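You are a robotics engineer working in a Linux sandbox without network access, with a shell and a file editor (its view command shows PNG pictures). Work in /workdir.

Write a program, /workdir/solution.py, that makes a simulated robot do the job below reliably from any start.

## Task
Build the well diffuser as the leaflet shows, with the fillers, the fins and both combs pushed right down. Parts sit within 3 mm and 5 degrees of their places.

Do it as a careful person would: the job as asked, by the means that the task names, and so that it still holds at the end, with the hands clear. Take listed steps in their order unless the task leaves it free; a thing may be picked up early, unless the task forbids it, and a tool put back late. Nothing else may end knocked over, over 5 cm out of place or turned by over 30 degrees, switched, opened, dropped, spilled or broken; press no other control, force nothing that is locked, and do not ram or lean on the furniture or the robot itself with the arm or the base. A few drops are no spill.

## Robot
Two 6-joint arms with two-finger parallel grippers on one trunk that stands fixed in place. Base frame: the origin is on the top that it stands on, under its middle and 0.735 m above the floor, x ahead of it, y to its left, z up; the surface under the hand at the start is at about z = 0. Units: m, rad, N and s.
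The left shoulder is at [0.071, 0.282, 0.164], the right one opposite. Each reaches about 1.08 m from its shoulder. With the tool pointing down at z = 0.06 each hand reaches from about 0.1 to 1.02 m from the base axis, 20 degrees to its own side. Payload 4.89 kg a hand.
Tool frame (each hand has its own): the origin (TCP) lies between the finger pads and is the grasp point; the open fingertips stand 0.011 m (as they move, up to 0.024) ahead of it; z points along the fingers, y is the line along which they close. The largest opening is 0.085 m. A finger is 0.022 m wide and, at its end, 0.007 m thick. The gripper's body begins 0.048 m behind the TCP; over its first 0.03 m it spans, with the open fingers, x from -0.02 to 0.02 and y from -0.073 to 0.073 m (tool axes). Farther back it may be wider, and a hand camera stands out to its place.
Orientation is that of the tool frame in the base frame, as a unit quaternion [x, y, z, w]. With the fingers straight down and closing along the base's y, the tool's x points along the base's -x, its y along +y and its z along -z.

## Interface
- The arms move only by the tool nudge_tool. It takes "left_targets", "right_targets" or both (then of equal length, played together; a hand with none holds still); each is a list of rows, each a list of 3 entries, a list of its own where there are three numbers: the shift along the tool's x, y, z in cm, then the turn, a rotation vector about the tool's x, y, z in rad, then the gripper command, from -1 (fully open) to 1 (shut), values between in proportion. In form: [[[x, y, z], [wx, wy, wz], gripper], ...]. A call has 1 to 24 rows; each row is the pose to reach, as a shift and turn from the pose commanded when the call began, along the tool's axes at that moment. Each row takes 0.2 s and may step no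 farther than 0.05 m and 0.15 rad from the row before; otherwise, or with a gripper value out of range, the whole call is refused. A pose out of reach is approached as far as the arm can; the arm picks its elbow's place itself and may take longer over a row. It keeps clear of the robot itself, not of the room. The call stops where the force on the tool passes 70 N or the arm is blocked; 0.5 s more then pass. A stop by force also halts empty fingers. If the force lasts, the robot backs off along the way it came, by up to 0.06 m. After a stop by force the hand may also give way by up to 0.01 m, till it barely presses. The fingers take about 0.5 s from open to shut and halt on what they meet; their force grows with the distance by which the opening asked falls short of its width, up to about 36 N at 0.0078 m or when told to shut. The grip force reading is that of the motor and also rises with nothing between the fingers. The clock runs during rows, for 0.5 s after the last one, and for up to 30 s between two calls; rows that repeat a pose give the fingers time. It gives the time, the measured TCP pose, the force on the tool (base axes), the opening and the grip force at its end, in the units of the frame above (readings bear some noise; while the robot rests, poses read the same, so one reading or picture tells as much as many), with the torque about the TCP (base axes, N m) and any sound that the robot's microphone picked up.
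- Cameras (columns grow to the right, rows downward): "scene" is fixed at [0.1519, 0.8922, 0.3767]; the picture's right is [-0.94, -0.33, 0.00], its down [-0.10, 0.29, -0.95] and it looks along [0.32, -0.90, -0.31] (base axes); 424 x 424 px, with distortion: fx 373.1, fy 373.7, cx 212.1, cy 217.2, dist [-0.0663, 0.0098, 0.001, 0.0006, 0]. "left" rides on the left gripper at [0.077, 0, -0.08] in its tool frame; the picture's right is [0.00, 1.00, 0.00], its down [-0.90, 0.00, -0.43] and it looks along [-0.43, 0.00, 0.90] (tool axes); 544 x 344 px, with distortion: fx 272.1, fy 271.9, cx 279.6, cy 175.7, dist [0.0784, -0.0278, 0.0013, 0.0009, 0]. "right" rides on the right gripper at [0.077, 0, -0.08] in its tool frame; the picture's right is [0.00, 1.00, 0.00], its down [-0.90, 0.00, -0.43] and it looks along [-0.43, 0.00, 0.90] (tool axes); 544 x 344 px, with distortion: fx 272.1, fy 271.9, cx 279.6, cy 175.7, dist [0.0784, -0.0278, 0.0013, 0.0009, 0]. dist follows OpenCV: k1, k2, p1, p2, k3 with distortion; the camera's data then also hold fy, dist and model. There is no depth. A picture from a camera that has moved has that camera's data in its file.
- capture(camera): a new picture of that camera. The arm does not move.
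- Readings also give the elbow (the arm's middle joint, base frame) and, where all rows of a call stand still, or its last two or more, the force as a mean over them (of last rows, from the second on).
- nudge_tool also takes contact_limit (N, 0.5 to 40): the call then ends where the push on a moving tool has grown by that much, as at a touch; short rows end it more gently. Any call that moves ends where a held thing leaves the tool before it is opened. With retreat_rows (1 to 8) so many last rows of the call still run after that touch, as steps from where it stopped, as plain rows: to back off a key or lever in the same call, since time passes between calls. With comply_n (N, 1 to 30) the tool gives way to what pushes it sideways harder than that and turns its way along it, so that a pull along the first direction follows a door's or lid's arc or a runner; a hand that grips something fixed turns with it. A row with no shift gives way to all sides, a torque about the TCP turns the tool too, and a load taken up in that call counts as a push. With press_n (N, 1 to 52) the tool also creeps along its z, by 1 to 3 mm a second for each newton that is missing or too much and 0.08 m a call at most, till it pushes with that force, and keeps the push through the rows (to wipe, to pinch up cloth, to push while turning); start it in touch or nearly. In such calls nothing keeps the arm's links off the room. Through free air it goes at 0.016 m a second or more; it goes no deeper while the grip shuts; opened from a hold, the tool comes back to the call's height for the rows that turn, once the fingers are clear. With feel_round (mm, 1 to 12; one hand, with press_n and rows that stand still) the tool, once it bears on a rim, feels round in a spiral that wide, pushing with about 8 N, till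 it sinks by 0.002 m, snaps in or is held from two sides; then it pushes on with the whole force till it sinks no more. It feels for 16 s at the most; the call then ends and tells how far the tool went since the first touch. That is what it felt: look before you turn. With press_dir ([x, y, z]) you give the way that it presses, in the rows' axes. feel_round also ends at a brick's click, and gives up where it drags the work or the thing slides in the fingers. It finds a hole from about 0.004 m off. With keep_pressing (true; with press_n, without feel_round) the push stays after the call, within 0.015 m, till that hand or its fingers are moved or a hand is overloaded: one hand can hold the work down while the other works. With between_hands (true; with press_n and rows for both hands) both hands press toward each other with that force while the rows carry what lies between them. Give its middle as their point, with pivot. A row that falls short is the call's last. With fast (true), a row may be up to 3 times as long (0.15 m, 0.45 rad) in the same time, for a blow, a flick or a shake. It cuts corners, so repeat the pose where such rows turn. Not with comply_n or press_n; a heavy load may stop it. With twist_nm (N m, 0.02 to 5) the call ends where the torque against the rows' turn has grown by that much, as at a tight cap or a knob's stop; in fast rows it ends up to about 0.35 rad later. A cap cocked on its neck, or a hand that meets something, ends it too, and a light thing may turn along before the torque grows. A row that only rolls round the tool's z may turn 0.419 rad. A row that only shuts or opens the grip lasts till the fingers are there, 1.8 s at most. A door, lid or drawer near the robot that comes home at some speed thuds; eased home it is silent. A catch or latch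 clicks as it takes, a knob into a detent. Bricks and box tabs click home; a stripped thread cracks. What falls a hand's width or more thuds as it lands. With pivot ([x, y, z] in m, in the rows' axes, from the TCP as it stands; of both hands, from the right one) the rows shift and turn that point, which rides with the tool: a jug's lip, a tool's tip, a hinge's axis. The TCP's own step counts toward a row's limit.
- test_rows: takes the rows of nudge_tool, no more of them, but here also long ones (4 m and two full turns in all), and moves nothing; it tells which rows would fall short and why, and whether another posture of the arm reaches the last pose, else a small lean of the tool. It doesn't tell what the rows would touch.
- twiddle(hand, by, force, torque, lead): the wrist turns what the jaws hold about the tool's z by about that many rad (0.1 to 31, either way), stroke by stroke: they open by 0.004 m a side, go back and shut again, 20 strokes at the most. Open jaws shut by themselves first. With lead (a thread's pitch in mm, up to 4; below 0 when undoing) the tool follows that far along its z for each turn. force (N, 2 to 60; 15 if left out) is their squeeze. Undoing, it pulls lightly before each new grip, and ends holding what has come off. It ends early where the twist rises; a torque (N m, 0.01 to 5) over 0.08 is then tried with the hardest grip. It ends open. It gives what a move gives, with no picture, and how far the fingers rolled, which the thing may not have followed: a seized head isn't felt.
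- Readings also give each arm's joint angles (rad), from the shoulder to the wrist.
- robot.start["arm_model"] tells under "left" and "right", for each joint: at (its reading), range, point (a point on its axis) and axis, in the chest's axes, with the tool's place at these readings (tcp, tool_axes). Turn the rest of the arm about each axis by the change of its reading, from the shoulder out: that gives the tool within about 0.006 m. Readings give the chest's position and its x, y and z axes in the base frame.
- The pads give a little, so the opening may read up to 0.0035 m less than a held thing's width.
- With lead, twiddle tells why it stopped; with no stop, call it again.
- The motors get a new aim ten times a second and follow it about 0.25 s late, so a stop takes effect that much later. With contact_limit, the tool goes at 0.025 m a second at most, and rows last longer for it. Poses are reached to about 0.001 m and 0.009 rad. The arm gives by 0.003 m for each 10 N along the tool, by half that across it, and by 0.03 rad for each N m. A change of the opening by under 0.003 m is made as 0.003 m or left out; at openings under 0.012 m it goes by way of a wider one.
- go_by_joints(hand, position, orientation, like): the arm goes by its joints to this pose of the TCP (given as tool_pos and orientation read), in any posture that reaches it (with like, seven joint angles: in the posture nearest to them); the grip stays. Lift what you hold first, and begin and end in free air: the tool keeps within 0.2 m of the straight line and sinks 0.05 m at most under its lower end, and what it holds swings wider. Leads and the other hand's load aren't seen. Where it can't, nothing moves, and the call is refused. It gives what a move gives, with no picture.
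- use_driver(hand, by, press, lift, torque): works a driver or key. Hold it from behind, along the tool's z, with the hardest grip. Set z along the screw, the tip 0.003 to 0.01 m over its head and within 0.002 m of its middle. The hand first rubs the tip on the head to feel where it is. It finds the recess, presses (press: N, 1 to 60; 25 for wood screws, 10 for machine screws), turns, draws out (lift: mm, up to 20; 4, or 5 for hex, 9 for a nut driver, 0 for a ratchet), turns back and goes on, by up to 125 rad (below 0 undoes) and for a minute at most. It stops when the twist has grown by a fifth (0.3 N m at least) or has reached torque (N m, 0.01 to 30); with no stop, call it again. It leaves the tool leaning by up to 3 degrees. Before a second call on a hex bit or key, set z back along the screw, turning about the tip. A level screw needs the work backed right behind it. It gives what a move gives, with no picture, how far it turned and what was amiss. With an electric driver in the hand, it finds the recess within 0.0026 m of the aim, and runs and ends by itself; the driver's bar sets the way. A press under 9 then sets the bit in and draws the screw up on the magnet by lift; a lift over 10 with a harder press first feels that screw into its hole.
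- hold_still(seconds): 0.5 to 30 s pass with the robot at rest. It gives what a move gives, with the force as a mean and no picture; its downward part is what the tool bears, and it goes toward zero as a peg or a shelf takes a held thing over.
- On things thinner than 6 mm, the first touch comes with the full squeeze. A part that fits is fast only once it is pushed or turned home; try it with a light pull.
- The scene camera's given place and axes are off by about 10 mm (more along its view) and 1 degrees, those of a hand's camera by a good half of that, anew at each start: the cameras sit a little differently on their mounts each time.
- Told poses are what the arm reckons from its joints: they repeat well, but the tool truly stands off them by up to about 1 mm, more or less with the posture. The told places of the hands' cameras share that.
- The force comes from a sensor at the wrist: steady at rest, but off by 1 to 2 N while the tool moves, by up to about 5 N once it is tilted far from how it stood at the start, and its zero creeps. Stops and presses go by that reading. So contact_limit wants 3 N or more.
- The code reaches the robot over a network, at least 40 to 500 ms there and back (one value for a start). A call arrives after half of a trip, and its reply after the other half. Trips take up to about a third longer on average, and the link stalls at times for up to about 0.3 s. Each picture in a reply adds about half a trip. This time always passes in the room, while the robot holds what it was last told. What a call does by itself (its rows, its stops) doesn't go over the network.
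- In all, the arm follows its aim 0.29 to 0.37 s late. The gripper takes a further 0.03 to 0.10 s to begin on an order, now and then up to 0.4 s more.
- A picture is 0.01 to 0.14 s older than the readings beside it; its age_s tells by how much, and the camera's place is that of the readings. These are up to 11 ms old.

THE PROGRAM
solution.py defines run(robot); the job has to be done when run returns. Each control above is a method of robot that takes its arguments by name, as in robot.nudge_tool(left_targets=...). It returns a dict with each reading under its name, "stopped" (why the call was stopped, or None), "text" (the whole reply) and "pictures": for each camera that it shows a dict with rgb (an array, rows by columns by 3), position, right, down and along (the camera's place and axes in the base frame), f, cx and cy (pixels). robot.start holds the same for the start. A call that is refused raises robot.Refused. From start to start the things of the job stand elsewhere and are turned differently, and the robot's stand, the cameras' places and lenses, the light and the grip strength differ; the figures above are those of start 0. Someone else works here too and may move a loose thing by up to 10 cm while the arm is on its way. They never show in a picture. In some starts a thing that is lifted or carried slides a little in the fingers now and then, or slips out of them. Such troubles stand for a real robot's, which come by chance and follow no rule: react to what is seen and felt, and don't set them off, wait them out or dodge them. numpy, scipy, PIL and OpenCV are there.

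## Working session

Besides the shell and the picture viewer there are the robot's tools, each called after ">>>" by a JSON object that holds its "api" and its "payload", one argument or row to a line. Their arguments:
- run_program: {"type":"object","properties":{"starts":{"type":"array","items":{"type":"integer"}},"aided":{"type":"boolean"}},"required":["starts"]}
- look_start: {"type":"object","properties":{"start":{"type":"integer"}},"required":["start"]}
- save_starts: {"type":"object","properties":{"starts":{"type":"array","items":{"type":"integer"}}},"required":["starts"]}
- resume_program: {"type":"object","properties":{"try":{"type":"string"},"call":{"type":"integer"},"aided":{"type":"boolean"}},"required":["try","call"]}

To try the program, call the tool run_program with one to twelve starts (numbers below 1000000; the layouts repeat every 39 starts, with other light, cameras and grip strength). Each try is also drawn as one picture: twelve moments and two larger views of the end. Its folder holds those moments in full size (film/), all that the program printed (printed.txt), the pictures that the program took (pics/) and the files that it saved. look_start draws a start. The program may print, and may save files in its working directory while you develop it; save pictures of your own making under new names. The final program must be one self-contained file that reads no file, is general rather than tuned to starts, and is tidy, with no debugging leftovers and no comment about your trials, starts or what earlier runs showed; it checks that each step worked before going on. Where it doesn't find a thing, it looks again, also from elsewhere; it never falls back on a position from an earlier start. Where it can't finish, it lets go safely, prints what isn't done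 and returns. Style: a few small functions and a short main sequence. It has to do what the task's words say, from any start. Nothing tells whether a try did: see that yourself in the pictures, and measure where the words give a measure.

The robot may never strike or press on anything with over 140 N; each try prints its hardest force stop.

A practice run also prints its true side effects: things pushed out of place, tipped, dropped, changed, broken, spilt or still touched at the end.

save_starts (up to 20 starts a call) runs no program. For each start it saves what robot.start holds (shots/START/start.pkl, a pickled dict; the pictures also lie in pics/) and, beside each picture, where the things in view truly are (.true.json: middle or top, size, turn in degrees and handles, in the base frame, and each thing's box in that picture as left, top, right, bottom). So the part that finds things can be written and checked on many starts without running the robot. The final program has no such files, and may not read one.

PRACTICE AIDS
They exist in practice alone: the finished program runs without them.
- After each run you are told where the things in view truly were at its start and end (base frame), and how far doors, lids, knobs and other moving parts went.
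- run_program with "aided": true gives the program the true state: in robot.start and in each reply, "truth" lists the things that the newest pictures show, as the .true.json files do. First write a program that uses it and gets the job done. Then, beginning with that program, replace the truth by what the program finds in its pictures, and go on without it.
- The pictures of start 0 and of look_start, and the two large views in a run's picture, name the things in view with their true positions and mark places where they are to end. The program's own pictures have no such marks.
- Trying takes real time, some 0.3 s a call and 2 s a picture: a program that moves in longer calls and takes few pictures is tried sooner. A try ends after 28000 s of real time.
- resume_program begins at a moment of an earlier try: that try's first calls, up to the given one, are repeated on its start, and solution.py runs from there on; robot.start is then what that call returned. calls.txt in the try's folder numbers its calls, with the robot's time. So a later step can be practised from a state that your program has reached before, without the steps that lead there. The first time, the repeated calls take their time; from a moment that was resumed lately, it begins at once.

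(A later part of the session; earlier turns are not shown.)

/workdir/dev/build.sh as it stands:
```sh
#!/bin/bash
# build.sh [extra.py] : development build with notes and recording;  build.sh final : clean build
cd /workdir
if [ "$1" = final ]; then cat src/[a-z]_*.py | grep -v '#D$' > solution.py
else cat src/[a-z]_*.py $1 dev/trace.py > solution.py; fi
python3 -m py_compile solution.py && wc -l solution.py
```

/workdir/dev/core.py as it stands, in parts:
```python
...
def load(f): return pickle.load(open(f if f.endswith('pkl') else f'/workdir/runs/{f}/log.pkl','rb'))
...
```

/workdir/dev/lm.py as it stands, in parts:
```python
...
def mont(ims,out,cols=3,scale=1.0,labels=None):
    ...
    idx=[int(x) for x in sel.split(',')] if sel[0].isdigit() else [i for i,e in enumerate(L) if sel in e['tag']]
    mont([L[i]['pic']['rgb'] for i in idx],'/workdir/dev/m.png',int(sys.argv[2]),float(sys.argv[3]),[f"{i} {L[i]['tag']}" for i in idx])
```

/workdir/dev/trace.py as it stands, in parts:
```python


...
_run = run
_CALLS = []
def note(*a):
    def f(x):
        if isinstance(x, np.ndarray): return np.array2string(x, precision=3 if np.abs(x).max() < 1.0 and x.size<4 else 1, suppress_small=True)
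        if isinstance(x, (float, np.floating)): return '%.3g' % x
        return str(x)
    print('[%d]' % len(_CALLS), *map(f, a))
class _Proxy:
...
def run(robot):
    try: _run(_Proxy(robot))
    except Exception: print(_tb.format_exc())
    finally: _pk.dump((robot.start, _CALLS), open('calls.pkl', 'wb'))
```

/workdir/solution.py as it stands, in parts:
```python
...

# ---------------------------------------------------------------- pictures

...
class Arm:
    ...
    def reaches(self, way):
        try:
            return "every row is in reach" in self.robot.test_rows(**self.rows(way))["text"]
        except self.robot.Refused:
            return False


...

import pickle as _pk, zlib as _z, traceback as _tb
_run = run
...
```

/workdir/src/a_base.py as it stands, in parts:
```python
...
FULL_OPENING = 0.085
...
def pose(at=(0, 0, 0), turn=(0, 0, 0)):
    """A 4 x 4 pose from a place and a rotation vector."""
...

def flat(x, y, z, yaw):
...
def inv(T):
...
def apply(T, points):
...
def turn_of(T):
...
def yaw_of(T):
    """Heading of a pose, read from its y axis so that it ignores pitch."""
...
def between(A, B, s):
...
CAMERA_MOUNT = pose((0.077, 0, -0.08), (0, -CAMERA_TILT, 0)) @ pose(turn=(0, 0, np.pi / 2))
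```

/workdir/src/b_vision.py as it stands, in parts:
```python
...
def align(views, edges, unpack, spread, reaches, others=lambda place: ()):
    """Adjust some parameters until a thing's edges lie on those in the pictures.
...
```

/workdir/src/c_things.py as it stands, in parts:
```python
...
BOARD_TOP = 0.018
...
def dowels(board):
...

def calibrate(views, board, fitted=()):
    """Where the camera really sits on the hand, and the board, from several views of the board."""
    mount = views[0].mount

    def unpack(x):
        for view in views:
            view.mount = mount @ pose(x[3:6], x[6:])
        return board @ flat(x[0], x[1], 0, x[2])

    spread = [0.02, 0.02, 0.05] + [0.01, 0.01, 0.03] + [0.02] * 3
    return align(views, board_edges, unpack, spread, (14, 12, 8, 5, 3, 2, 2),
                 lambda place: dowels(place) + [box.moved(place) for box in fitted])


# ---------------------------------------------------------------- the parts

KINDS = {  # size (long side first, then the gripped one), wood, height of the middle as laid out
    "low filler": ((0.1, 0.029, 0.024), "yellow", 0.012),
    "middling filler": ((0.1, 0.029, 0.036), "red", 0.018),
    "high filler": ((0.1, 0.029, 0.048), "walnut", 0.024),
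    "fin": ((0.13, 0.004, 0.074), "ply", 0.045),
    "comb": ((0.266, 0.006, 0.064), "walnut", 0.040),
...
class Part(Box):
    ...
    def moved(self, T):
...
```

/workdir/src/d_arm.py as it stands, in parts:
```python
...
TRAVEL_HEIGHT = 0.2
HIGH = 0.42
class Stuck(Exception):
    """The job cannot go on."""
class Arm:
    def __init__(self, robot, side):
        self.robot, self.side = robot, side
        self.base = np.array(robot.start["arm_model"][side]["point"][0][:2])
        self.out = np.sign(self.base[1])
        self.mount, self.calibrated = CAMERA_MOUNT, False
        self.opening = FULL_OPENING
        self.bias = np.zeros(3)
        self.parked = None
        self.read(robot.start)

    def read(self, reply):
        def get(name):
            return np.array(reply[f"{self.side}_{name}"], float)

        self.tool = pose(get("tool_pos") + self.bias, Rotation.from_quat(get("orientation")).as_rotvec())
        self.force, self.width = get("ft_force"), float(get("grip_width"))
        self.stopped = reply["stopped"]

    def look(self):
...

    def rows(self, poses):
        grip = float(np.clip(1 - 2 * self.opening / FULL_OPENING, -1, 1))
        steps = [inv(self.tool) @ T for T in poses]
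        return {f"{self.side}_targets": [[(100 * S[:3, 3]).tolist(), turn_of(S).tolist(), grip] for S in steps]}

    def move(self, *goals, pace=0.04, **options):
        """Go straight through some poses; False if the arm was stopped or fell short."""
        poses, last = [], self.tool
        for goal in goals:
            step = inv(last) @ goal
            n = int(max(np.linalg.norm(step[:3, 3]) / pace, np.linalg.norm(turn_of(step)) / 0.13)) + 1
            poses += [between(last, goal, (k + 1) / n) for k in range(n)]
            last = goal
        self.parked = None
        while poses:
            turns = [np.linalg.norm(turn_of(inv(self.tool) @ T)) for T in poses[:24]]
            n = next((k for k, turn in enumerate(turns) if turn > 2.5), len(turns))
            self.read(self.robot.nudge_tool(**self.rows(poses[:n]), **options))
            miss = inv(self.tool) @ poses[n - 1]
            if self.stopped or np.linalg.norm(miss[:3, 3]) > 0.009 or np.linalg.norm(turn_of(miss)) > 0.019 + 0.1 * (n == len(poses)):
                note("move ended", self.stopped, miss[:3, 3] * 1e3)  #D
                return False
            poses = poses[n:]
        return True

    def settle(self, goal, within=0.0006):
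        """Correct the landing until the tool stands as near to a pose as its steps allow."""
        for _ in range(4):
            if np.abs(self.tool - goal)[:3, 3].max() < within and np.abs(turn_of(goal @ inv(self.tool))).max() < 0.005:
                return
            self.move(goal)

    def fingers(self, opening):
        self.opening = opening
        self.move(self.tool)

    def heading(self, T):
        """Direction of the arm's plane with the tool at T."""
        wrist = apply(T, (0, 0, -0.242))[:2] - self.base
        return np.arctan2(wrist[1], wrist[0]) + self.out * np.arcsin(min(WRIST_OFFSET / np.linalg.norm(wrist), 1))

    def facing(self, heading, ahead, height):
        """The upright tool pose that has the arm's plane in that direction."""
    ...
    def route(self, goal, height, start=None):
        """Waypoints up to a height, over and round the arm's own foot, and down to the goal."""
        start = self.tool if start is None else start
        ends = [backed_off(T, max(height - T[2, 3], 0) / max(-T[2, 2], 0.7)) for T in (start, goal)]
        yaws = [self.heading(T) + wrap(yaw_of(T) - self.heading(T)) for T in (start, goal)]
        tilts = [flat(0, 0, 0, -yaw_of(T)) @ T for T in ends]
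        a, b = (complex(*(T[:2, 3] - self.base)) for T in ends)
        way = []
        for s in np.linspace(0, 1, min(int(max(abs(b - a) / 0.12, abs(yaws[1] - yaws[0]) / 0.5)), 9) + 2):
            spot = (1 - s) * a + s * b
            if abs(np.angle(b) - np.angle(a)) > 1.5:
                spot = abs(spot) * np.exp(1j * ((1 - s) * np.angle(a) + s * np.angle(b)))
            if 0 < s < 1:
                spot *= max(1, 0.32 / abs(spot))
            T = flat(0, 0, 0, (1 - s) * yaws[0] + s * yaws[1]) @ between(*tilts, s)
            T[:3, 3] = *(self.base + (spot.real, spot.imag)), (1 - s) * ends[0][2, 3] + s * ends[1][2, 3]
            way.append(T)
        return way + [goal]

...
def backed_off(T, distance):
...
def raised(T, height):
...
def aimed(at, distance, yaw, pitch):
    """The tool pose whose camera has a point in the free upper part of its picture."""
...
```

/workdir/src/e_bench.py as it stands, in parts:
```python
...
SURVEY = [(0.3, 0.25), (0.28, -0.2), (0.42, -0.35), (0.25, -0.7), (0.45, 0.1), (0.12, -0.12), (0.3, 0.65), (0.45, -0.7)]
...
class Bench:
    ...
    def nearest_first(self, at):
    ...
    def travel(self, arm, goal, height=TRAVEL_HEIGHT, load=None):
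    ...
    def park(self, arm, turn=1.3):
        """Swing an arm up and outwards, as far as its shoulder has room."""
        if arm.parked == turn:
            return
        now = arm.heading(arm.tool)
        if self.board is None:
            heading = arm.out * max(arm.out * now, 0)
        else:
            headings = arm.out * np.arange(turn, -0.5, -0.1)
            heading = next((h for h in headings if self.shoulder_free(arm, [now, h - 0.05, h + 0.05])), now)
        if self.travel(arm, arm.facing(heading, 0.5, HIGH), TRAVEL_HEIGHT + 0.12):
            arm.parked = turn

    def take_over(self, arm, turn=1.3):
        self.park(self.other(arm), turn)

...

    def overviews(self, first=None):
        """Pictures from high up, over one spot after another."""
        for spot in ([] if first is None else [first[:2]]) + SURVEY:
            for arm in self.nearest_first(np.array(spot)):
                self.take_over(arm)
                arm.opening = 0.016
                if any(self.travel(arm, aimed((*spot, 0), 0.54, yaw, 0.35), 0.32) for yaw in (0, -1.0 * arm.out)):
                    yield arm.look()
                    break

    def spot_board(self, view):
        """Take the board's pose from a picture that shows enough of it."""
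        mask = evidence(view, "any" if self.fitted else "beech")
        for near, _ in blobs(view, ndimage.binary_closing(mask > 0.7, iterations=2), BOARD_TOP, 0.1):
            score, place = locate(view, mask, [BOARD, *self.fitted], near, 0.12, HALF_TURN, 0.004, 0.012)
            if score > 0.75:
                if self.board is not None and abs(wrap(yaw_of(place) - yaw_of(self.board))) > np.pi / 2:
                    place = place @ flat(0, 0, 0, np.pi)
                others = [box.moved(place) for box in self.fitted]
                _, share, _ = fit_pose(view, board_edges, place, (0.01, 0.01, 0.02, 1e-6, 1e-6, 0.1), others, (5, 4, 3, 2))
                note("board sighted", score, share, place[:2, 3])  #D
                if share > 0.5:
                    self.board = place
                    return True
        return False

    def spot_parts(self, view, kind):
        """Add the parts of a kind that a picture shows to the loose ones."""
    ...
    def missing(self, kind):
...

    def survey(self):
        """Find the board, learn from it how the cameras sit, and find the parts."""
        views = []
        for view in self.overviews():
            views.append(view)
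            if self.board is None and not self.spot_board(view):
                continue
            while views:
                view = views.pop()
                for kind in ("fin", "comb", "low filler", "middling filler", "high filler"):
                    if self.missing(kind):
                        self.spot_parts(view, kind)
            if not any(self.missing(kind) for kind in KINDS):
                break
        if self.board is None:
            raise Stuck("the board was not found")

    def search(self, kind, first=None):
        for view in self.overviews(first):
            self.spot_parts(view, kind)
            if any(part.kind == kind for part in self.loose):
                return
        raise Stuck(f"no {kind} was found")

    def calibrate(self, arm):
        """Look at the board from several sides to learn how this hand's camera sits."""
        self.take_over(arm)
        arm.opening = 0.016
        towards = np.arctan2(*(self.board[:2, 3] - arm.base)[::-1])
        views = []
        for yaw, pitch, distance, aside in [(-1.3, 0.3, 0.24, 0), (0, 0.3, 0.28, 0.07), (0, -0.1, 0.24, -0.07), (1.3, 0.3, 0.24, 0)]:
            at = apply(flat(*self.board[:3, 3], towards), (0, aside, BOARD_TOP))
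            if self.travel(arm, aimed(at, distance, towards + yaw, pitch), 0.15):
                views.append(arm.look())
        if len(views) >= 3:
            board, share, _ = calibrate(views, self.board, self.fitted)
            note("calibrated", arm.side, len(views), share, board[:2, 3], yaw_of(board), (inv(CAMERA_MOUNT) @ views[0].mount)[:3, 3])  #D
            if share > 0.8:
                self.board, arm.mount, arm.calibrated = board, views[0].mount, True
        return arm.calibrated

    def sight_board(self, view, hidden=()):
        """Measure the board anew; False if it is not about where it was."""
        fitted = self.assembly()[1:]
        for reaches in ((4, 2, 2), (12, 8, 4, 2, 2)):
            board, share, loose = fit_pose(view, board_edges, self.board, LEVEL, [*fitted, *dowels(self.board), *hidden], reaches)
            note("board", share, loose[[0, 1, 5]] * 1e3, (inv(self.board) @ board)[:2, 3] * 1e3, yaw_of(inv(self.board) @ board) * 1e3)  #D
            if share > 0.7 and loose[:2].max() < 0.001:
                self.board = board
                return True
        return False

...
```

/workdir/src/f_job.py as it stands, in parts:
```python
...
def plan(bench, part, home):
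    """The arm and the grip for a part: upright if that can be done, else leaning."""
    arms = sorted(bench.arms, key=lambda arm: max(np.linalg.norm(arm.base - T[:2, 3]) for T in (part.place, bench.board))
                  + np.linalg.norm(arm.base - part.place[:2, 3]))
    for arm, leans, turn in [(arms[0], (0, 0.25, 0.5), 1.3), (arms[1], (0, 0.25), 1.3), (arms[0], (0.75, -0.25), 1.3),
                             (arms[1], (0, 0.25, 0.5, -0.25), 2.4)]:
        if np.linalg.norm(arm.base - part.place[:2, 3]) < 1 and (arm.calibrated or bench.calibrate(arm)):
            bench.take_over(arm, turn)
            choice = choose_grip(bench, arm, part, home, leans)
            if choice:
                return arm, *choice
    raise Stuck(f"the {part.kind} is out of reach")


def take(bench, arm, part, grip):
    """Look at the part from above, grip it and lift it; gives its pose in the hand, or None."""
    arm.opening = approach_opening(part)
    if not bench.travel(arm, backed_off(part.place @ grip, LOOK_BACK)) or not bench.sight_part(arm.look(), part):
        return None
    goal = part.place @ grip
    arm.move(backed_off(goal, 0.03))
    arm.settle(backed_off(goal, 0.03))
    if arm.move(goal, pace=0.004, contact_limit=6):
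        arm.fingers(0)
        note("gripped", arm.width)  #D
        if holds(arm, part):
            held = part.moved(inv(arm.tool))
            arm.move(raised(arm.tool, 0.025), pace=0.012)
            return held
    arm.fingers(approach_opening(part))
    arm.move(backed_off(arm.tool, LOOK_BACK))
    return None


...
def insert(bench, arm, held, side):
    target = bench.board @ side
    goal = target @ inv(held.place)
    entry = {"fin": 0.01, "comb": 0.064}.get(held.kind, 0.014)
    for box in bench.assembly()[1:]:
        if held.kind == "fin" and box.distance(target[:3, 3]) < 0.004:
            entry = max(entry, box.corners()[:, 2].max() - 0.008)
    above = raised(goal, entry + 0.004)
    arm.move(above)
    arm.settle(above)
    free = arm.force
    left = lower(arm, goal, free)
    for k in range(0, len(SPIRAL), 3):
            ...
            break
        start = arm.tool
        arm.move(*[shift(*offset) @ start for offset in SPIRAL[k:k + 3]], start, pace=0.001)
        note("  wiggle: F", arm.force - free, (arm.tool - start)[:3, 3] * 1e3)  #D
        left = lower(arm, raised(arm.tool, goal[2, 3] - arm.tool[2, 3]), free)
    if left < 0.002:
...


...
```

```bash
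cd /workdir; python3 - <<'E'
import pickle,numpy as np
exec(open('src/a_base.py').read())
np.set_printoptions(precision=3,suppress=True,linewidth=200)
st,C=pickle.load(open('runs/013_start7/calls.pkl','rb'))
def T(r,s): return pose(r[s+'_tool_pos'],Rotation.from_quat(r[s+'_orientation']).as_rotvec())
last=st
for i,(n,kw,r) in enumerate(C):
    if n!='nudge_tool': continue
    s=list(kw)[0][:-8]; row=kw[s+'_targets'][-1]; G=T(last,s)@pose(np.array(row[0])/100,row[1])
    print(i+1,s,len(kw[s+'_targets']),'dt %.1f'%(r['time']-last['time']),G[:3,3],(T(r,s)-G)[:3,3]*1e3,turn_of(T(r,s)@inv(G))*1e3, [l for l in r['text'].split('\n') if not l.startswith(('left_','right_','time','chest','left joints','right joints'))])
    last=r
E
```

```text
2 right 5 dt 2.0 [ 0.56  -0.286  0.42 ] [ 0.1  0.4 -0.3] [0. 0. 0.] []
4 left 8 dt 3.1 [0.369 0.25  0.438] [-0.317 -0.1    0.591] [ 3.939 -4.248 -0.696] []
7 left 22 dt 6.8 [0.323 0.866 0.42 ] [-0.777  0.414 -2.742] [-4.609  5.924  4.734] []
9 right 8 dt 3.0 [ 0.35  -0.2    0.438] [ 0.183 -1.     0.591] [-3.939 -2.277  0.696] []
12 right 8 dt 3.8 [ 0.489 -0.35   0.439] [-0.409  0.311 -1.581] [0.694 1.482 1.104] []
15 right 14 dt 5.0 [ 0.32  -0.7    0.439] [ 0.121  0.208 -0.354] [2.648 0.017 0.085] []
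18 right 14 dt 4.8 [ 0.323 -0.866  0.421] [-0.662 -0.316  0.373] [ 0.624  1.312 -4.599] []
20 left 24 dt 6.8 [0.515 0.136 0.437] [-1.569  0.569  0.005] [-3.778 -0.27  -1.895] []
21 left 2 dt 1.2 [0.519 0.1   0.438] [ 0.041 -0.054 -0.517] [ 4.288 -4.248  1.273] []
24 left 24 dt 7.4 [0.335 0.835 0.42 ] [ 1.284 -0.805  0.986] [ 0.567  3.379 -6.022] []
25 left 2 dt 1.2 [0.323 0.866 0.419] [-0.316 -0.378 -0.801] [-1.592 -1.21   7.002] []
27 right 24 dt 5.9 [ 0.217 -0.14   0.436] [-2.021  0.057  0.394] [-2.72  -2.917  5.05 ] []
28 right 2 dt 1.3 [ 0.19  -0.12   0.438] [-0.232 -0.192  0.437] [ 5.21   1.661 -4.981] []
31 right 24 dt 6.6 [ 0.333 -0.832  0.421] [1.15  0.02  0.903] [-0.568  1.738  3.492] []
32 right 2 dt 1.2 [ 0.323 -0.866  0.42 ] [0.559 0.286 0.017] [-0.829 -4.395  2.998] []
34 left 14 dt 3.9 [0.369 0.65  0.437] [0.276 0.331 0.49 ] [ 1.272 -0.307 -2.697] []
37 left 14 dt 4.6 [0.323 0.866 0.42 ] [-0.047  0.152 -0.116] [-0.395 -1.087 -1.428] []
39 right 14 dt 3.9 [ 0.52  -0.7    0.438] [ 0.714 -0.496 -0.003] [ 2.454  6.333 -1.972] []
42 right 24 dt 7.2 [ 0.346 -0.061  0.171] [ 1.697  0.58  -0.095] [ 0.611 -5.081 -2.21 ] []
43 right 2 dt 1.2 [ 0.339 -0.033  0.159] [ 0.355 -0.769  0.075] [ 2.107 -0.796  1.036] []
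46 right 14 dt 4.4 [0.256 0.057 0.199] [ 0.936  0.56  -0.415] [-2.596  6.698 -3.25 ] []
49 right 6 dt 2.7 [ 0.347 -0.065  0.167] [-0.061  0.337  0.456] [-2.504 -2.52   3.385] []
52 right 14 dt 4.2 [0.258 0.014 0.16 ] [ 0.022 -0.37   0.19 ] [ 4.281 -0.613 -1.866] []
59 left 24 dt 7.8 [0.406 0.154 0.233] [ 1.609 -0.232 -0.591] [4.104 2.628 1.507] []
60 left 6 dt 2.2 [ 0.376 -0.031  0.198] [-0.257 -0.079  0.984] [-2.76  -1.018  6.306] []
65 left 14 dt 4.8 [ 0.339 -0.01   0.158] [4.199 2.623 5.29 ] [-60.235  42.779 -15.019] []
68 left 24 dt 6.4 [0.367 0.654 0.398] [-21.2   -16.9    33.708] [ 53.158 -42.992  11.257] []
70 right 24 dt 5.9 [ 0.336 -0.031  0.159] [0.037 0.013 0.024] [-4.385  1.427 -3.506] []
71 right 2 dt 1.2 [ 0.339 -0.033  0.159] [ 0.233 -0.27  -0.127] [6.577 0.625 2.442] []
74 right 14 dt 4.3 [0.256 0.056 0.199] [-0.826  0.419 -0.276] [-1.618 -2.732 -0.091] []
77 right 6 dt 2.7 [ 0.347 -0.064  0.167] [ 0.061 -0.109  0.579] [-1.321  2.017 -1.735] []
80 right 14 dt 4.3 [0.258 0.014 0.16 ] [ 0.19  -0.304 -0.623] [ 0.469 -3.593  5.364] []
87 left 23 dt 7.6 [ 0.375 -0.03   0.195] [ 0.391 -0.317 -0.715] [0.72  1.489 2.255] []
92 left 14 dt 4.8 [ 0.339 -0.01   0.158] [4.012 3.414 5.147] [-60.606  39.737 -11.832] []
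```

```bash
cd /workdir; python3 - <<'E'
import re
def sub(f,a,b,new):
    s=open(f).read(); i=s.index(a); j=s.index(b,i); open(f,'w').write(s[:i]+new+s[j:])
sub('src/d_arm.py','        self.read(robot.start)','    def read','''        self.read(robot.start)
        self.aim = self.tool  # the pose last commanded, from which rows count

''')
sub('src/d_arm.py','    def rows','    def heading','''    def rows(self, poses):
        grip = float(np.clip(1 - 2 * self.opening / FULL_OPENING, -1, 1))
        rows, last = [], np.zeros(3)
        for T in poses:
            step = inv(self.aim) @ T
            turn = turn_of(step)
            if np.linalg.norm(turn - last) > np.pi:
                turn *= 1 - 2 * np.pi / np.linalg.norm(turn)
            rows.append([(100 * step[:3, 3]).tolist(), turn.tolist(), grip])
            last = turn
        return {f"{self.side}_targets": rows}

    def move(self, *goals, pace=0.04, **options):
        """Go straight through some poses; False if the arm was stopped or fell short."""
        poses, last = [], self.aim
        for goal in goals:
            step = inv(last) @ goal
            n = int(max(np.linalg.norm(step[:3, 3]) / pace, np.linalg.norm(turn_of(step)) / 0.13)) + 1
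            poses += [between(last, goal, (k + 1) / n) for k in range(n)]
            last = goal
        self.parked = None
        while poses:
            turns = [np.linalg.norm(turn_of(inv(self.aim) @ T)) for T in poses[:24]]
            n = next((k for k, turn in enumerate(turns) if turn > 2.5), len(turns))
            self.read(self.robot.nudge_tool(**self.rows(poses[:n]), **options))
            self.aim, poses = self.tool if self.stopped else poses[n - 1], poses[n:]
            miss = inv(self.tool) @ self.aim
            if self.stopped or np.linalg.norm(miss[:3, 3]) > 0.015 or np.linalg.norm(turn_of(miss)) > 0.05:
                if "contact_limit" not in options: note("move ended", self.stopped, miss[:3, 3] * 1e3)  #D
                return False
        return True

    def settle(self, goal):
        """Go to a pose in free air, and correct the landing as far as the arm's steps allow."""
        self.move(goal)
        for _ in range(3):
            slip, turn = (self.tool - goal)[:3, 3], turn_of(self.tool @ inv(goal))
            slip, turn = slip * (np.abs(slip) > 0.00065), turn * (np.abs(turn) > 0.0055)
            if not slip.any() and not turn.any():
                break
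            aim = pose(turn=0.6 * turn) @ self.aim
            aim[:3, 3] = self.aim[:3, 3] + 0.6 * slip
            self.aim = aim
            self.move(goal)

    def fingers(self, opening):
        self.opening = opening
        self.move(self.aim)

''')
s=open('src/d_arm.py').read().replace("start = self.tool if start is None else start","start = self.aim if start is None else start"); open('src/d_arm.py','w').write(s)

sub('src/e_bench.py','        if self.travel(arm, arm.facing(heading','    def take_over','''        if not any(self.travel(arm, arm.facing(heading, 0.5, HIGH), height) for height in (0.3, TRAVEL_HEIGHT, HIGH)):
            raise Stuck(f"the {arm.side} arm cannot make room")
        arm.parked = turn

''')
sub('src/e_bench.py','    def overviews','    def spot_board','''    def overviews(self, first=None):
        """Pictures from high up, over one spot after another."""
        for spot in ([] if first is None else [first[:2]]) + SURVEY:
            for arm in self.nearest_first(np.array(spot)):
                self.take_over(arm)
                arm.opening = 0.016
                if any(self.travel(arm, aimed((*spot, 0), 0.54, yaw, 0.35), 0.32) for yaw in (0, -1.0 * arm.out)):
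                    yield arm, arm.look()
                    break

''')
sub('src/e_bench.py','    def survey','    def sight_board','''    def survey(self):
        """Find the board, learn from it how the cameras sit, and find the parts."""
        seen = []
        for arm, view in self.overviews():
            seen.append((arm, view))
            if self.board is None and not self.spot_board(view):
                continue
            while seen:
                arm, view = seen.pop()
                self.calibrate(arm)
                view.mount = arm.mount
                for kind in ("fin", "comb", "low filler", "middling filler", "high filler"):
                    if self.missing(kind):
                        self.spot_parts(view, kind)
            if not any(self.missing(kind) for kind in KINDS):
                break
        if self.board is None:
            raise Stuck("the board was not found")

    def search(self, kind, first=None):
        for _, view in self.overviews(first):
            self.spot_parts(view, kind)
            if any(part.kind == kind for part in self.loose):
                return
        raise Stuck(f"no {kind} was found")

    def calibrate(self, arm):
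        """Look at the board from several sides to learn how this hand's camera sits."""
        if arm.calibrated or np.linalg.norm(self.board[:2, 3] - arm.base) > 0.85:
            return arm.calibrated
        self.take_over(arm)
        arm.opening = 0.016
        towards = np.arctan2(*(self.board[:2, 3] - arm.base)[::-1])
        views = []
        for yaw, pitch, distance, aside in [(0, 0.35, 0.42, 0), (0.6, 0.3, 0.3, -0.08), (1.4, 0.3, 0.24, 0),
                                            (0, -0.1, 0.24, 0.06), (-1.3, 0.3, 0.24, 0), (-0.6, 0, 0.26, 0)]:
            at = apply(flat(*self.board[:3, 3], towards), (0, aside, BOARD_TOP))
            if len(views) < 5 and self.travel(arm, aimed(at, distance, towards + yaw, pitch), 0.16):
                view = arm.look()
                if not views and not self.spot_board(view):
                    continue
                board, share, _ = calibrate(views + [view], self.board, self.fitted)
                note("calibrating", arm.side, len(views), share, board[:2, 3], yaw_of(board), (inv(CAMERA_MOUNT) @ view.mount)[:3, 3] * 1e3)  #D
                views.append(view)
                if share > 0.85:
                    self.board, arm.mount = board, view.mount
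                else:
                    views = []
        arm.calibrated = len(views) >= 4
        return arm.calibrated

''')
sub('src/c_things.py','def calibrate','# ---------------------------------------------------------------- the parts','''def calibrate(views, board, fitted):
    """Where the camera really sits on the hand, and the board, from several views of the board."""
    start = inv(CAMERA_MOUNT) @ views[-1].mount

    def unpack(x):
        for view in views:
            view.mount = CAMERA_MOUNT @ start @ pose(x[3:6], x[6:])
        return board @ flat(x[0], x[1], 0, x[2])

    spread = [0.02, 0.02, 0.05] + [0.005, 0.005, 0.03] + [0.005] * 3
    return align(views, board_edges, unpack, spread, (10, 7, 4, 2, 2),
                 lambda place: dowels(place) + [box.moved(place) for box in fitted])


''')
s=open('src/c_things.py').read().replace("    start = inv(CAMERA_MOUNT) @ views[-1].mount\n","    mount = views[-1].mount\n").replace("CAMERA_MOUNT @ start @ pose","mount @ pose"); open('src/c_things.py','w').write(s)
s=open('src/f_job.py').read()
s=s.replace("if np.linalg.norm(arm.base - part.place[:2, 3]) < 1 and (arm.calibrated or bench.calibrate(arm)):","if np.linalg.norm(arm.base - part.place[:2, 3]) < 1 and bench.calibrate(arm):")
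s=s.replace("    arm.move(backed_off(goal, 0.03))\n","").replace("    arm.move(above)\n","").replace("start = arm.tool\n","start = arm.aim\n")
s=s.replace("raised(arm.tool, goal[2, 3] - arm.tool[2, 3])","raised(arm.aim, goal[2, 3] - arm.aim[2, 3])").replace("raised(arm.tool,","raised(arm.aim,").replace("backed_off(arm.tool,","backed_off(arm.aim,")
open('src/f_job.py','w').write(s)
s=open('dev/trace.py').read()
s=s.replace("    print('[%d]' % len(_CALLS), *map(f, a))","    _NOTES.append(' '.join(['[%d]' % len(_CALLS), *map(f, a)]))\n    if _ECHO: print(_NOTES[-1])").replace("_CALLS = []","_CALLS = []; _NOTES = []; _ECHO = False")
s=s.replace("    finally: _pk","    finally: open('notes.txt', 'w').write('\\n'.join(_NOTES) + '\\n'); _pk")
open('dev/trace.py','w').write(s)
E
cat > dev/n.sh <<'E'
#!/bin/bash
# n.sh [run] : notes of a run (newest by default)
d=${1:-$(ls -d /workdir/runs/*/ | tail -1)}; [ -d "$d" ] || d=$(ls -d /workdir/runs/*$1 | tail -1); sed 's/  */ /g; s/\[ /[/g; s/ \]/]/g' $d/notes.txt | cut -c1-170
E
chmod +x dev/n.sh; dev/build.sh
```

```text
1064 solution.py
```

>>> {"api": "run_program", "payload": {
  "starts": [7],
  "aided": true
}}

```text
start 7: the program ran to its end; ended at 375 s after 249 calls; force stops 0; side effects: none; picture: runs/014_start7/film.png
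truly, at the start (base frame, m): grooved backboard middle [0.291, -0.005, 0.016], turned 94.0 degrees; low well filler middle [0.134, -0.13, 0.012], turned -73.0 degrees; low well filler middle [0.226, -0.256, 0.012], turned -105.0 degrees; middling well filler middle [0.257, -0.333, 0.018], turned 91.0 degrees; middling well filler middle [0.475, -0.303, 0.018], turned 176.0 degrees; high well filler middle [0.365, -0.231, 0.024], turned -82.0 degrees; plywood fin middle [0.3, 0.429, 0.045], turned -6.0 degrees; plywood fin middle [0.297, 0.401, 0.045], turned -6.0 degrees; plywood fin middle [0.295, 0.374, 0.045], turned -6.0 degrees; plywood fin middle [0.292, 0.346, 0.045], turned -6.0 degrees; plywood fin middle [0.289, 0.318, 0.045], turned -6.0 degrees; plywood fin middle [0.287, 0.29, 0.045], turned -6.0 degrees; plywood fin middle [0.284, 0.262, 0.045], turned -6.0 degrees; plywood fin middle [0.281, 0.234, 0.045], turned -6.0 degrees; walnut comb middle [0.368, -0.425, 0.04], turned -21.0 degrees; walnut comb middle [0.355, -0.458, 0.04], turned -21.0 degrees
truly, at the end (base frame, m): grooved backboard middle [0.289, -0.005, 0.016], turned 94.0 degrees; low well filler middle [0.296, -0.107, 0.03], turned -86.0 degrees; low well filler middle [0.281, 0.097, 0.03], turned -86.0 degrees; middling well filler middle [0.291, -0.04, 0.036], turned 94.0 degrees; middling well filler middle [0.286, 0.029, 0.036], turned 94.0 degrees; high well filler middle [0.289, -0.005, 0.042], turned -86.0 degrees; plywood fin middle [0.3, 0.429, 0.045], turned -6.0 degrees; plywood fin middle [0.297, 0.401, 0.045], turned -6.0 degrees; plywood fin middle [0.295, 0.374, 0.045], turned -6.0 degrees; plywood fin middle [0.292, 0.346, 0.045], turned -6.0 degrees; plywood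 fin middle [0.289, 0.318, 0.045], turned -6.0 degrees; plywood fin middle [0.287, 0.29, 0.045], turned -6.0 degrees; plywood fin middle [0.284, 0.262, 0.045], turned -6.0 degrees; plywood fin middle [0.281, 0.234, 0.045], turned -6.0 degrees; walnut comb middle [0.368, -0.425, 0.04], turned -21.0 degrees; walnut comb middle [0.355, -0.458, 0.04], turned -21.0 degrees
Not finished: not in
```

```bash
cd /workdir; dev/n.sh | grep -v sighting | head -190
```

```text
[5] board sighted 0.798 0.996 [0.291 -0.021]
[32] board sighted 0.792 0.983 [0.285 -0.01]
[32] calibrating right 0 0.991 [0.284 -0.01] 1.65 [-0.1 0. -2.5]
[35] calibrating right 1 0.996 [0.291 -0.007] 1.65 [-3.7 4.7 -2.2]
[38] calibrating right 2 0.994 [0.291 -0.006] 1.64 [-3.5 5.4 -2.]
[41] calibrating right 3 0.996 [0.29 -0.006] 1.64 [-2.3 5.7 -2.]
[44] calibrating right 4 0.995 [0.291 -0.006] 1.64 [-2.9 5.5 -1.8]
[113] == low filler right at [0.126 -0.151] grip [-0. 0. 0.019] 1.22e-16
[116] part low filler 0.903 0.772 [0.2 0.1 4.1] [14.9 16.] -78.4
[120] gripped 0.0285
[124] held 0.912 [0.3 0.1 0.5 0. 7.8 3.7] change [0.414 0.256 -0.908] [0. -6.7 3.4]
[124] board 0.983 [0.1 0.1 1.3] [0.463 0.396] -0.0179
[127] lower: left -0.5 F [-0.3 -0.6 -0.1] off [0.148 0.55] [-1.7 -0.1 2.1]
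[128] press: left -1.0 F [0.3 -2.3 7.7]
[132] board 0.985 [0.1 0.1 1.2] [-0.189 -0.046] 1.06
[132] check 0.904 [0.7 0.5 -5.5] [-0. 0. -0.648]
[138] == low filler right at [0.225 -0.258] grip [-0.03 0. 0.019] -1.22e-16
[141] part low filler 0.892 0.969 [0.2 0.2 5.5] [0.5 -1.5] -40
[144] gripped 0.0285
[148] held 0.918 [0.1 0.2 0.4 0. 10.2 5.4] change [-0.049 -0.371 -0.838] [-0. 13.9 -0.7]
[148] board 0.962 [0.1 0.2 2.2] [-0.379 -0.665] -2.24
[151] lower: left 0.4 F [-0.1 -0.6 -0.1] off [0.053 -0.16] [0.4 -1.7 -0.8]
[152] press: left -0.4 F [-1.5 -1.7 7.7]
[156] board 0.972 [0.1 0.2 1.5] [-0.171 0.06] 0.231
[156] check 0.891 [-0.2 -0.4 -4.7] [0. 0. -2.1]
[187] == middling filler right at [0.255 -0.335] grip [0.046 0. 0.023] -0.682
[191] part middling filler 0.873 0.933 [0.3 0.2 5.5] [1.5 1.4] -47
[194] gripped 0.0288
[198] held 0.98 [0.4 0.1 0.9 0. 22.5 5.5] change [-0.3 0.2 -1.8] [0. 26.4 3.6]
[198] board 0.991 [0.1 0.1 1.2] [0.577 -0.262] 1.38
[200] lower: left 0.4 F [-1.3 -0.1 0.3] off [-0.5 0.033] [-2.2 -0.9 3.4]
[201] press: left -2.8 F [0. 0.1 3.6]
[205] board 0.981 [0.1 0.1 1.3] [-0.09 0.01] 0.585
[205] check 0.697 [-0.5 0.5 -1.3] [-0. 0. -4.4]
[207] == middling filler right at [0.474 -0.304] grip [-0. 0. 0.021] 1.22e-16
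[210] part middling filler 0.877 0.933 [0.3 0.1 4.9] [1.3 0.1] 12.8
[213] gripped 0.0285
[217] held 0.84 [0.2 0.1 0.3 0. 4.8 2.9] change [0.6 0.3 -1.5] [-0. -8.6 3.1]
[217] board 0.971 [0.083 0.074 0.898] [-0.028 0.202] -1.08
[219] lower: left 0.3 F [0.9 -0.2 0.3] off [0.411 -0.114] [2.5 -0.8 3.8]
[220] press: left -1.3 F [-1.2 -1.1 6.6]
[224] board 0.954 [0.083 0.083 0.887] [-0.213 0.046] 0.169
[224] check 0.764 [-0.338 0.822 0.273] [-0. 0. 3.2]
[226] == high filler right at [0.362 -0.232] grip [-0. 0. 0.028] 1.22e-16
[229] part high filler 0.868 0.937 [0.3 0.2 6.5] [1.9 0.3] 47.4
[232] gripped 0.0285
[236] held 0.838 [0.2 0.1 0.3 0. 5.3 2.7] change [1. 0.3 -1.2] [0. -7.3 -2.4]
[236] board 0.981 [0.071 0.075 0.779] [0.243 0.611] -0.0909
[238] lower: left 10.7 F [0.3 -0.1 -0.2] off [0.055 0.13] [2.3 -1.3 0.3]
[239] wiggle: F [1.4 -0.3 0.3] [0.1 0.6 -0.6]
[240] lower: left 5.4 F [0.3 -0.3 2.] off [0.1 0.2] [-2. -0.1 0.]
[241] wiggle: F [-0.1 -1.1 0.6] [0.1 0. 0.]
[242] lower: left 5.3 F [-0.3 -0.5 1.] off [0.2 -0.1] [2. 0.1 -0.]
[243] wiggle: F [0.8 -1. 0.7] [-1.1 0.3 0.2]
[244] lower: left 5.3 F [-0.1 -0.5 1.1] off [-0.3 0.2] [0. -0. -0.]
[245] wiggle: F [-3.1 0.4 1.] [-1. -0.3 0.]
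[246] lower: left 5.2 F [-1.2 -0.1 1.4] off [-1.1 -0.3] [-2.2 3.9 0.]
[249] board 0.979 [0.084 0.085 0.932] [-0.3 2.5] 2.11
[249] check 0.842 [0.9 0.4 -4.7] [-0. 0. 4.6]
```

```bash
cd /workdir; cat > dev/replay.py <<'E'
"""replay(run, source=None): feed a run's recorded replies to the program; returns its namespace and bench"""
import pickle,glob,numpy as np,sys,os
from lm import mont
np.set_printoptions(precision=2,suppress=True,linewidth=200)
class End(BaseException): pass
def rundir(run): return sorted(glob.glob(f'/workdir/runs/*{run}'))[-1] if run else sorted(glob.glob('/workdir/runs/*'))[-1]
def calls(run): return pickle.load(open(rundir(run)+'/calls.pkl','rb'))
def source(): return ''.join(open(f).read() for f in sorted(glob.glob('/workdir/src/[a-z]_*.py')))
def replay(run,until=None,current=False,echo=False,patch=None):
    st,C=calls(run); ns={}
    src=source() if current else open(rundir(run)+'/solution.py').read().split('import pickle as _pk')[0]
    exec(compile(src,'sol','exec'),ns)
    class R:
        start=st; i=0
        class Refused(Exception): pass
        def __getattr__(s,name):
            def call(**kw):
                if R.i>=(until or len(C)): raise End()
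                n,k,r=C[R.i]; R.i+=1
                if n!=name: print('diverged at',R.i,n,name); raise End()
                if isinstance(r,tuple): raise R.Refused(r[1])
                return r
            return call
    ns['note']=(lambda *a:print(f'[{R.i}]',*a)) if echo else (lambda *a:None)
    ns['R']=R
    V=ns['View'].__init__
    def init(s,p,*a): V(s,p,*a); s.rgb=p['rgb']; s.call=R.i; ns['views'][R.i]=s
    ns['views']={}; ns['View'].__init__=init
    B=ns['Bench'].__init__
    def binit(s,*a): B(s,*a); ns['bench']=s
    ns['Bench'].__init__=binit
    if patch: patch(ns)
    try: ns['run'](R())
    except End as e:
        tb=sys.exc_info()[2]; ns['frames']={}
        while tb: ns['frames'][tb.tb_frame.f_code.co_name]=dict(tb.tb_frame.f_locals); tb=tb.tb_next
    return ns
def tests(run,a,b):
    for i,(n,kw,r) in enumerate(calls(run)[1],1):
        if a<=i<=b:
            s=list(kw)[0][:1]
            if n=='test_rows': print(i,s,len(list(kw.values())[0]),r['text'][27:170] if isinstance(r,dict) else r)
            elif n=='nudge_tool': print(i,s,'move',r[list(kw)[0][:-8]+'_tool_pos'],r['stopped'] or '')
def pics(run,idx,cols=3,scale=1):
    C=calls(run)[1]; P=[(i,list(C[i-1][2]['pictures'].values())[0]['rgb']) for i in idx if C[i-1][0]=='capture']
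    mont([p for _,p in P],'/workdir/dev/m.png',cols,scale,[i for i,_ in P])
E
dev/n.sh | grep sighting | awk '$(NF-2)>0.3'; cd dev; python3 -c "
from replay import *
tests('',45,112); tests('',157,188)"
```

```text
[23] sighting fin 0.301 [0.276 0.361]
[23] sighting low filler 0.784 [0.126 -0.151]
[23] sighting low filler 0.687 [0.412 0.672]
[23] sighting high filler 0.442 [0.366 -0.263]
[44] sighting comb 0.624 [0.36 -0.44]
[44] sighting low filler 0.735 [0.134 -0.131]
[44] sighting low filler 0.727 [0.225 -0.258]
[44] sighting middling filler 0.789 [0.255 -0.335]
[44] sighting high filler 0.666 [0.366 -0.232]
[47] sighting middling filler 0.81 [0.257 -0.334]
[47] sighting middling filler 0.773 [0.474 -0.304]
[47] sighting middling filler 0.409 [0.659 0.067]
[47] sighting middling filler 0.369 [0.665 0.086]
[47] sighting high filler 0.798 [0.362 -0.232]
[47] sighting high filler 0.301 [0.677 -0.094]
[74] sighting fin 0.356 [0.285 0.337]
[81] sighting fin 0.341 [0.285 0.303]
45 r 5 
46 r move [0.489, -0.3502, 0.4383] 
48 r 6 
49 r move [0.3192, -0.7004, 0.4381] 
51 r 5 
52 r move [0.3229, -0.8656, 0.4201] 
53 l 9 
54 l move [0.5162, 0.1363, 0.4371] 
55 l move [0.519, 0.0996, 0.438] 
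57 l 5 
58 l move [0.3207, -0.0617, 0.336] 
60 l 4 
61 l move [0.2629, -0.0654, 0.2193] 
63 l 4 
64 l move [0.3363, 0.0099, 0.1594] 
66 l 5 
67 l move [0.3379, 0.0317, 0.1673] 
69 l 5 
70 l move [0.255, -0.0395, 0.1591] 
72 l 4 
73 l move [0.2905, -0.0047, 0.1866] 
75 l 10 
76 l move [0.3608, 0.6527, 0.3972] 
77 l move [0.3224, 0.8662, 0.419] 
78 r 9 
79 r move [0.2162, -0.1395, 0.4369] 
80 r move [0.1895, -0.12, 0.438] 
82 r 9 
83 r move [0.3328, -0.8321, 0.4209] 
84 r move [0.3234, -0.8656, 0.4203] 
85 l 5 
86 l move [0.369, 0.6501, 0.4375] 
88 l 8 
89 l move [0.3208, -0.0619, 0.3363] 
91 l 4 
92 l move [0.2634, -0.0658, 0.2198] 
94 l 4 
95 l move [0.3365, 0.0104, 0.1591] 
97 l 5 
98 l move [0.3381, 0.0315, 0.1671] 
100 l 5 
101 l move [0.2551, -0.0394, 0.159] 
103 l 4 
104 l move [0.2901, -0.0042, 0.1865] 
106 l 10 
107 l move [0.361, 0.6528, 0.3969] 
108 l move [0.3227, 0.8665, 0.419] 
109 r 5 
110 r move [0.5196, -0.6993, 0.438] 
112 r 10 
157 r 11 : row 8, 9, 10, 11 (row 8: the arm can't take that pose from this posture; short by 0.048 m and 0.122 rad; no clear posture reaches the last po
158 r 16 : row 13, 14, 15, 16 (row 13: the arm would meet the robot's body; short by 0.05 m and 0.14 rad; no clear posture reaches the last pose from he
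159 r 11 : row 7, 8, 9, 10, 11 (row 7: joint 6 at its end (1 is at the shoulder); short by 0.002 m and 0.087 rad; no clear posture reaches the last pose
160 r 16 : row 13, 14, 15, 16 (row 13: the arm can't take that pose from this posture; short by 0.12 m and 0.279 rad; no clear posture reaches the last 
161 r 11 
162 r move [0.3587, -0.5769, 0.3899] 
163 r move [0.3229, -0.8653, 0.4203] 
164 l 10 
165 l move [0.3695, 0.1288, 0.3492] 
166 l move [0.3207, -0.0621, 0.3365] 
168 l 4 
169 l move [0.2636, -0.066, 0.2193] 
171 l 4 
172 l move [0.3367, 0.0098, 0.1592] 
174 l 5 
175 l move [0.3382, 0.031, 0.1669] 
177 l 5 
178 l move [0.2547, -0.0396, 0.1592] 
180 l 4 
181 l move [0.2904, -0.0047, 0.1868] 
183 l 10 
184 l move [0.3595, 0.6204, 0.3939] 
185 l move [0.3226, 0.8667, 0.4194] 
186 r 9 
187 r 11 
188 r 7 
```

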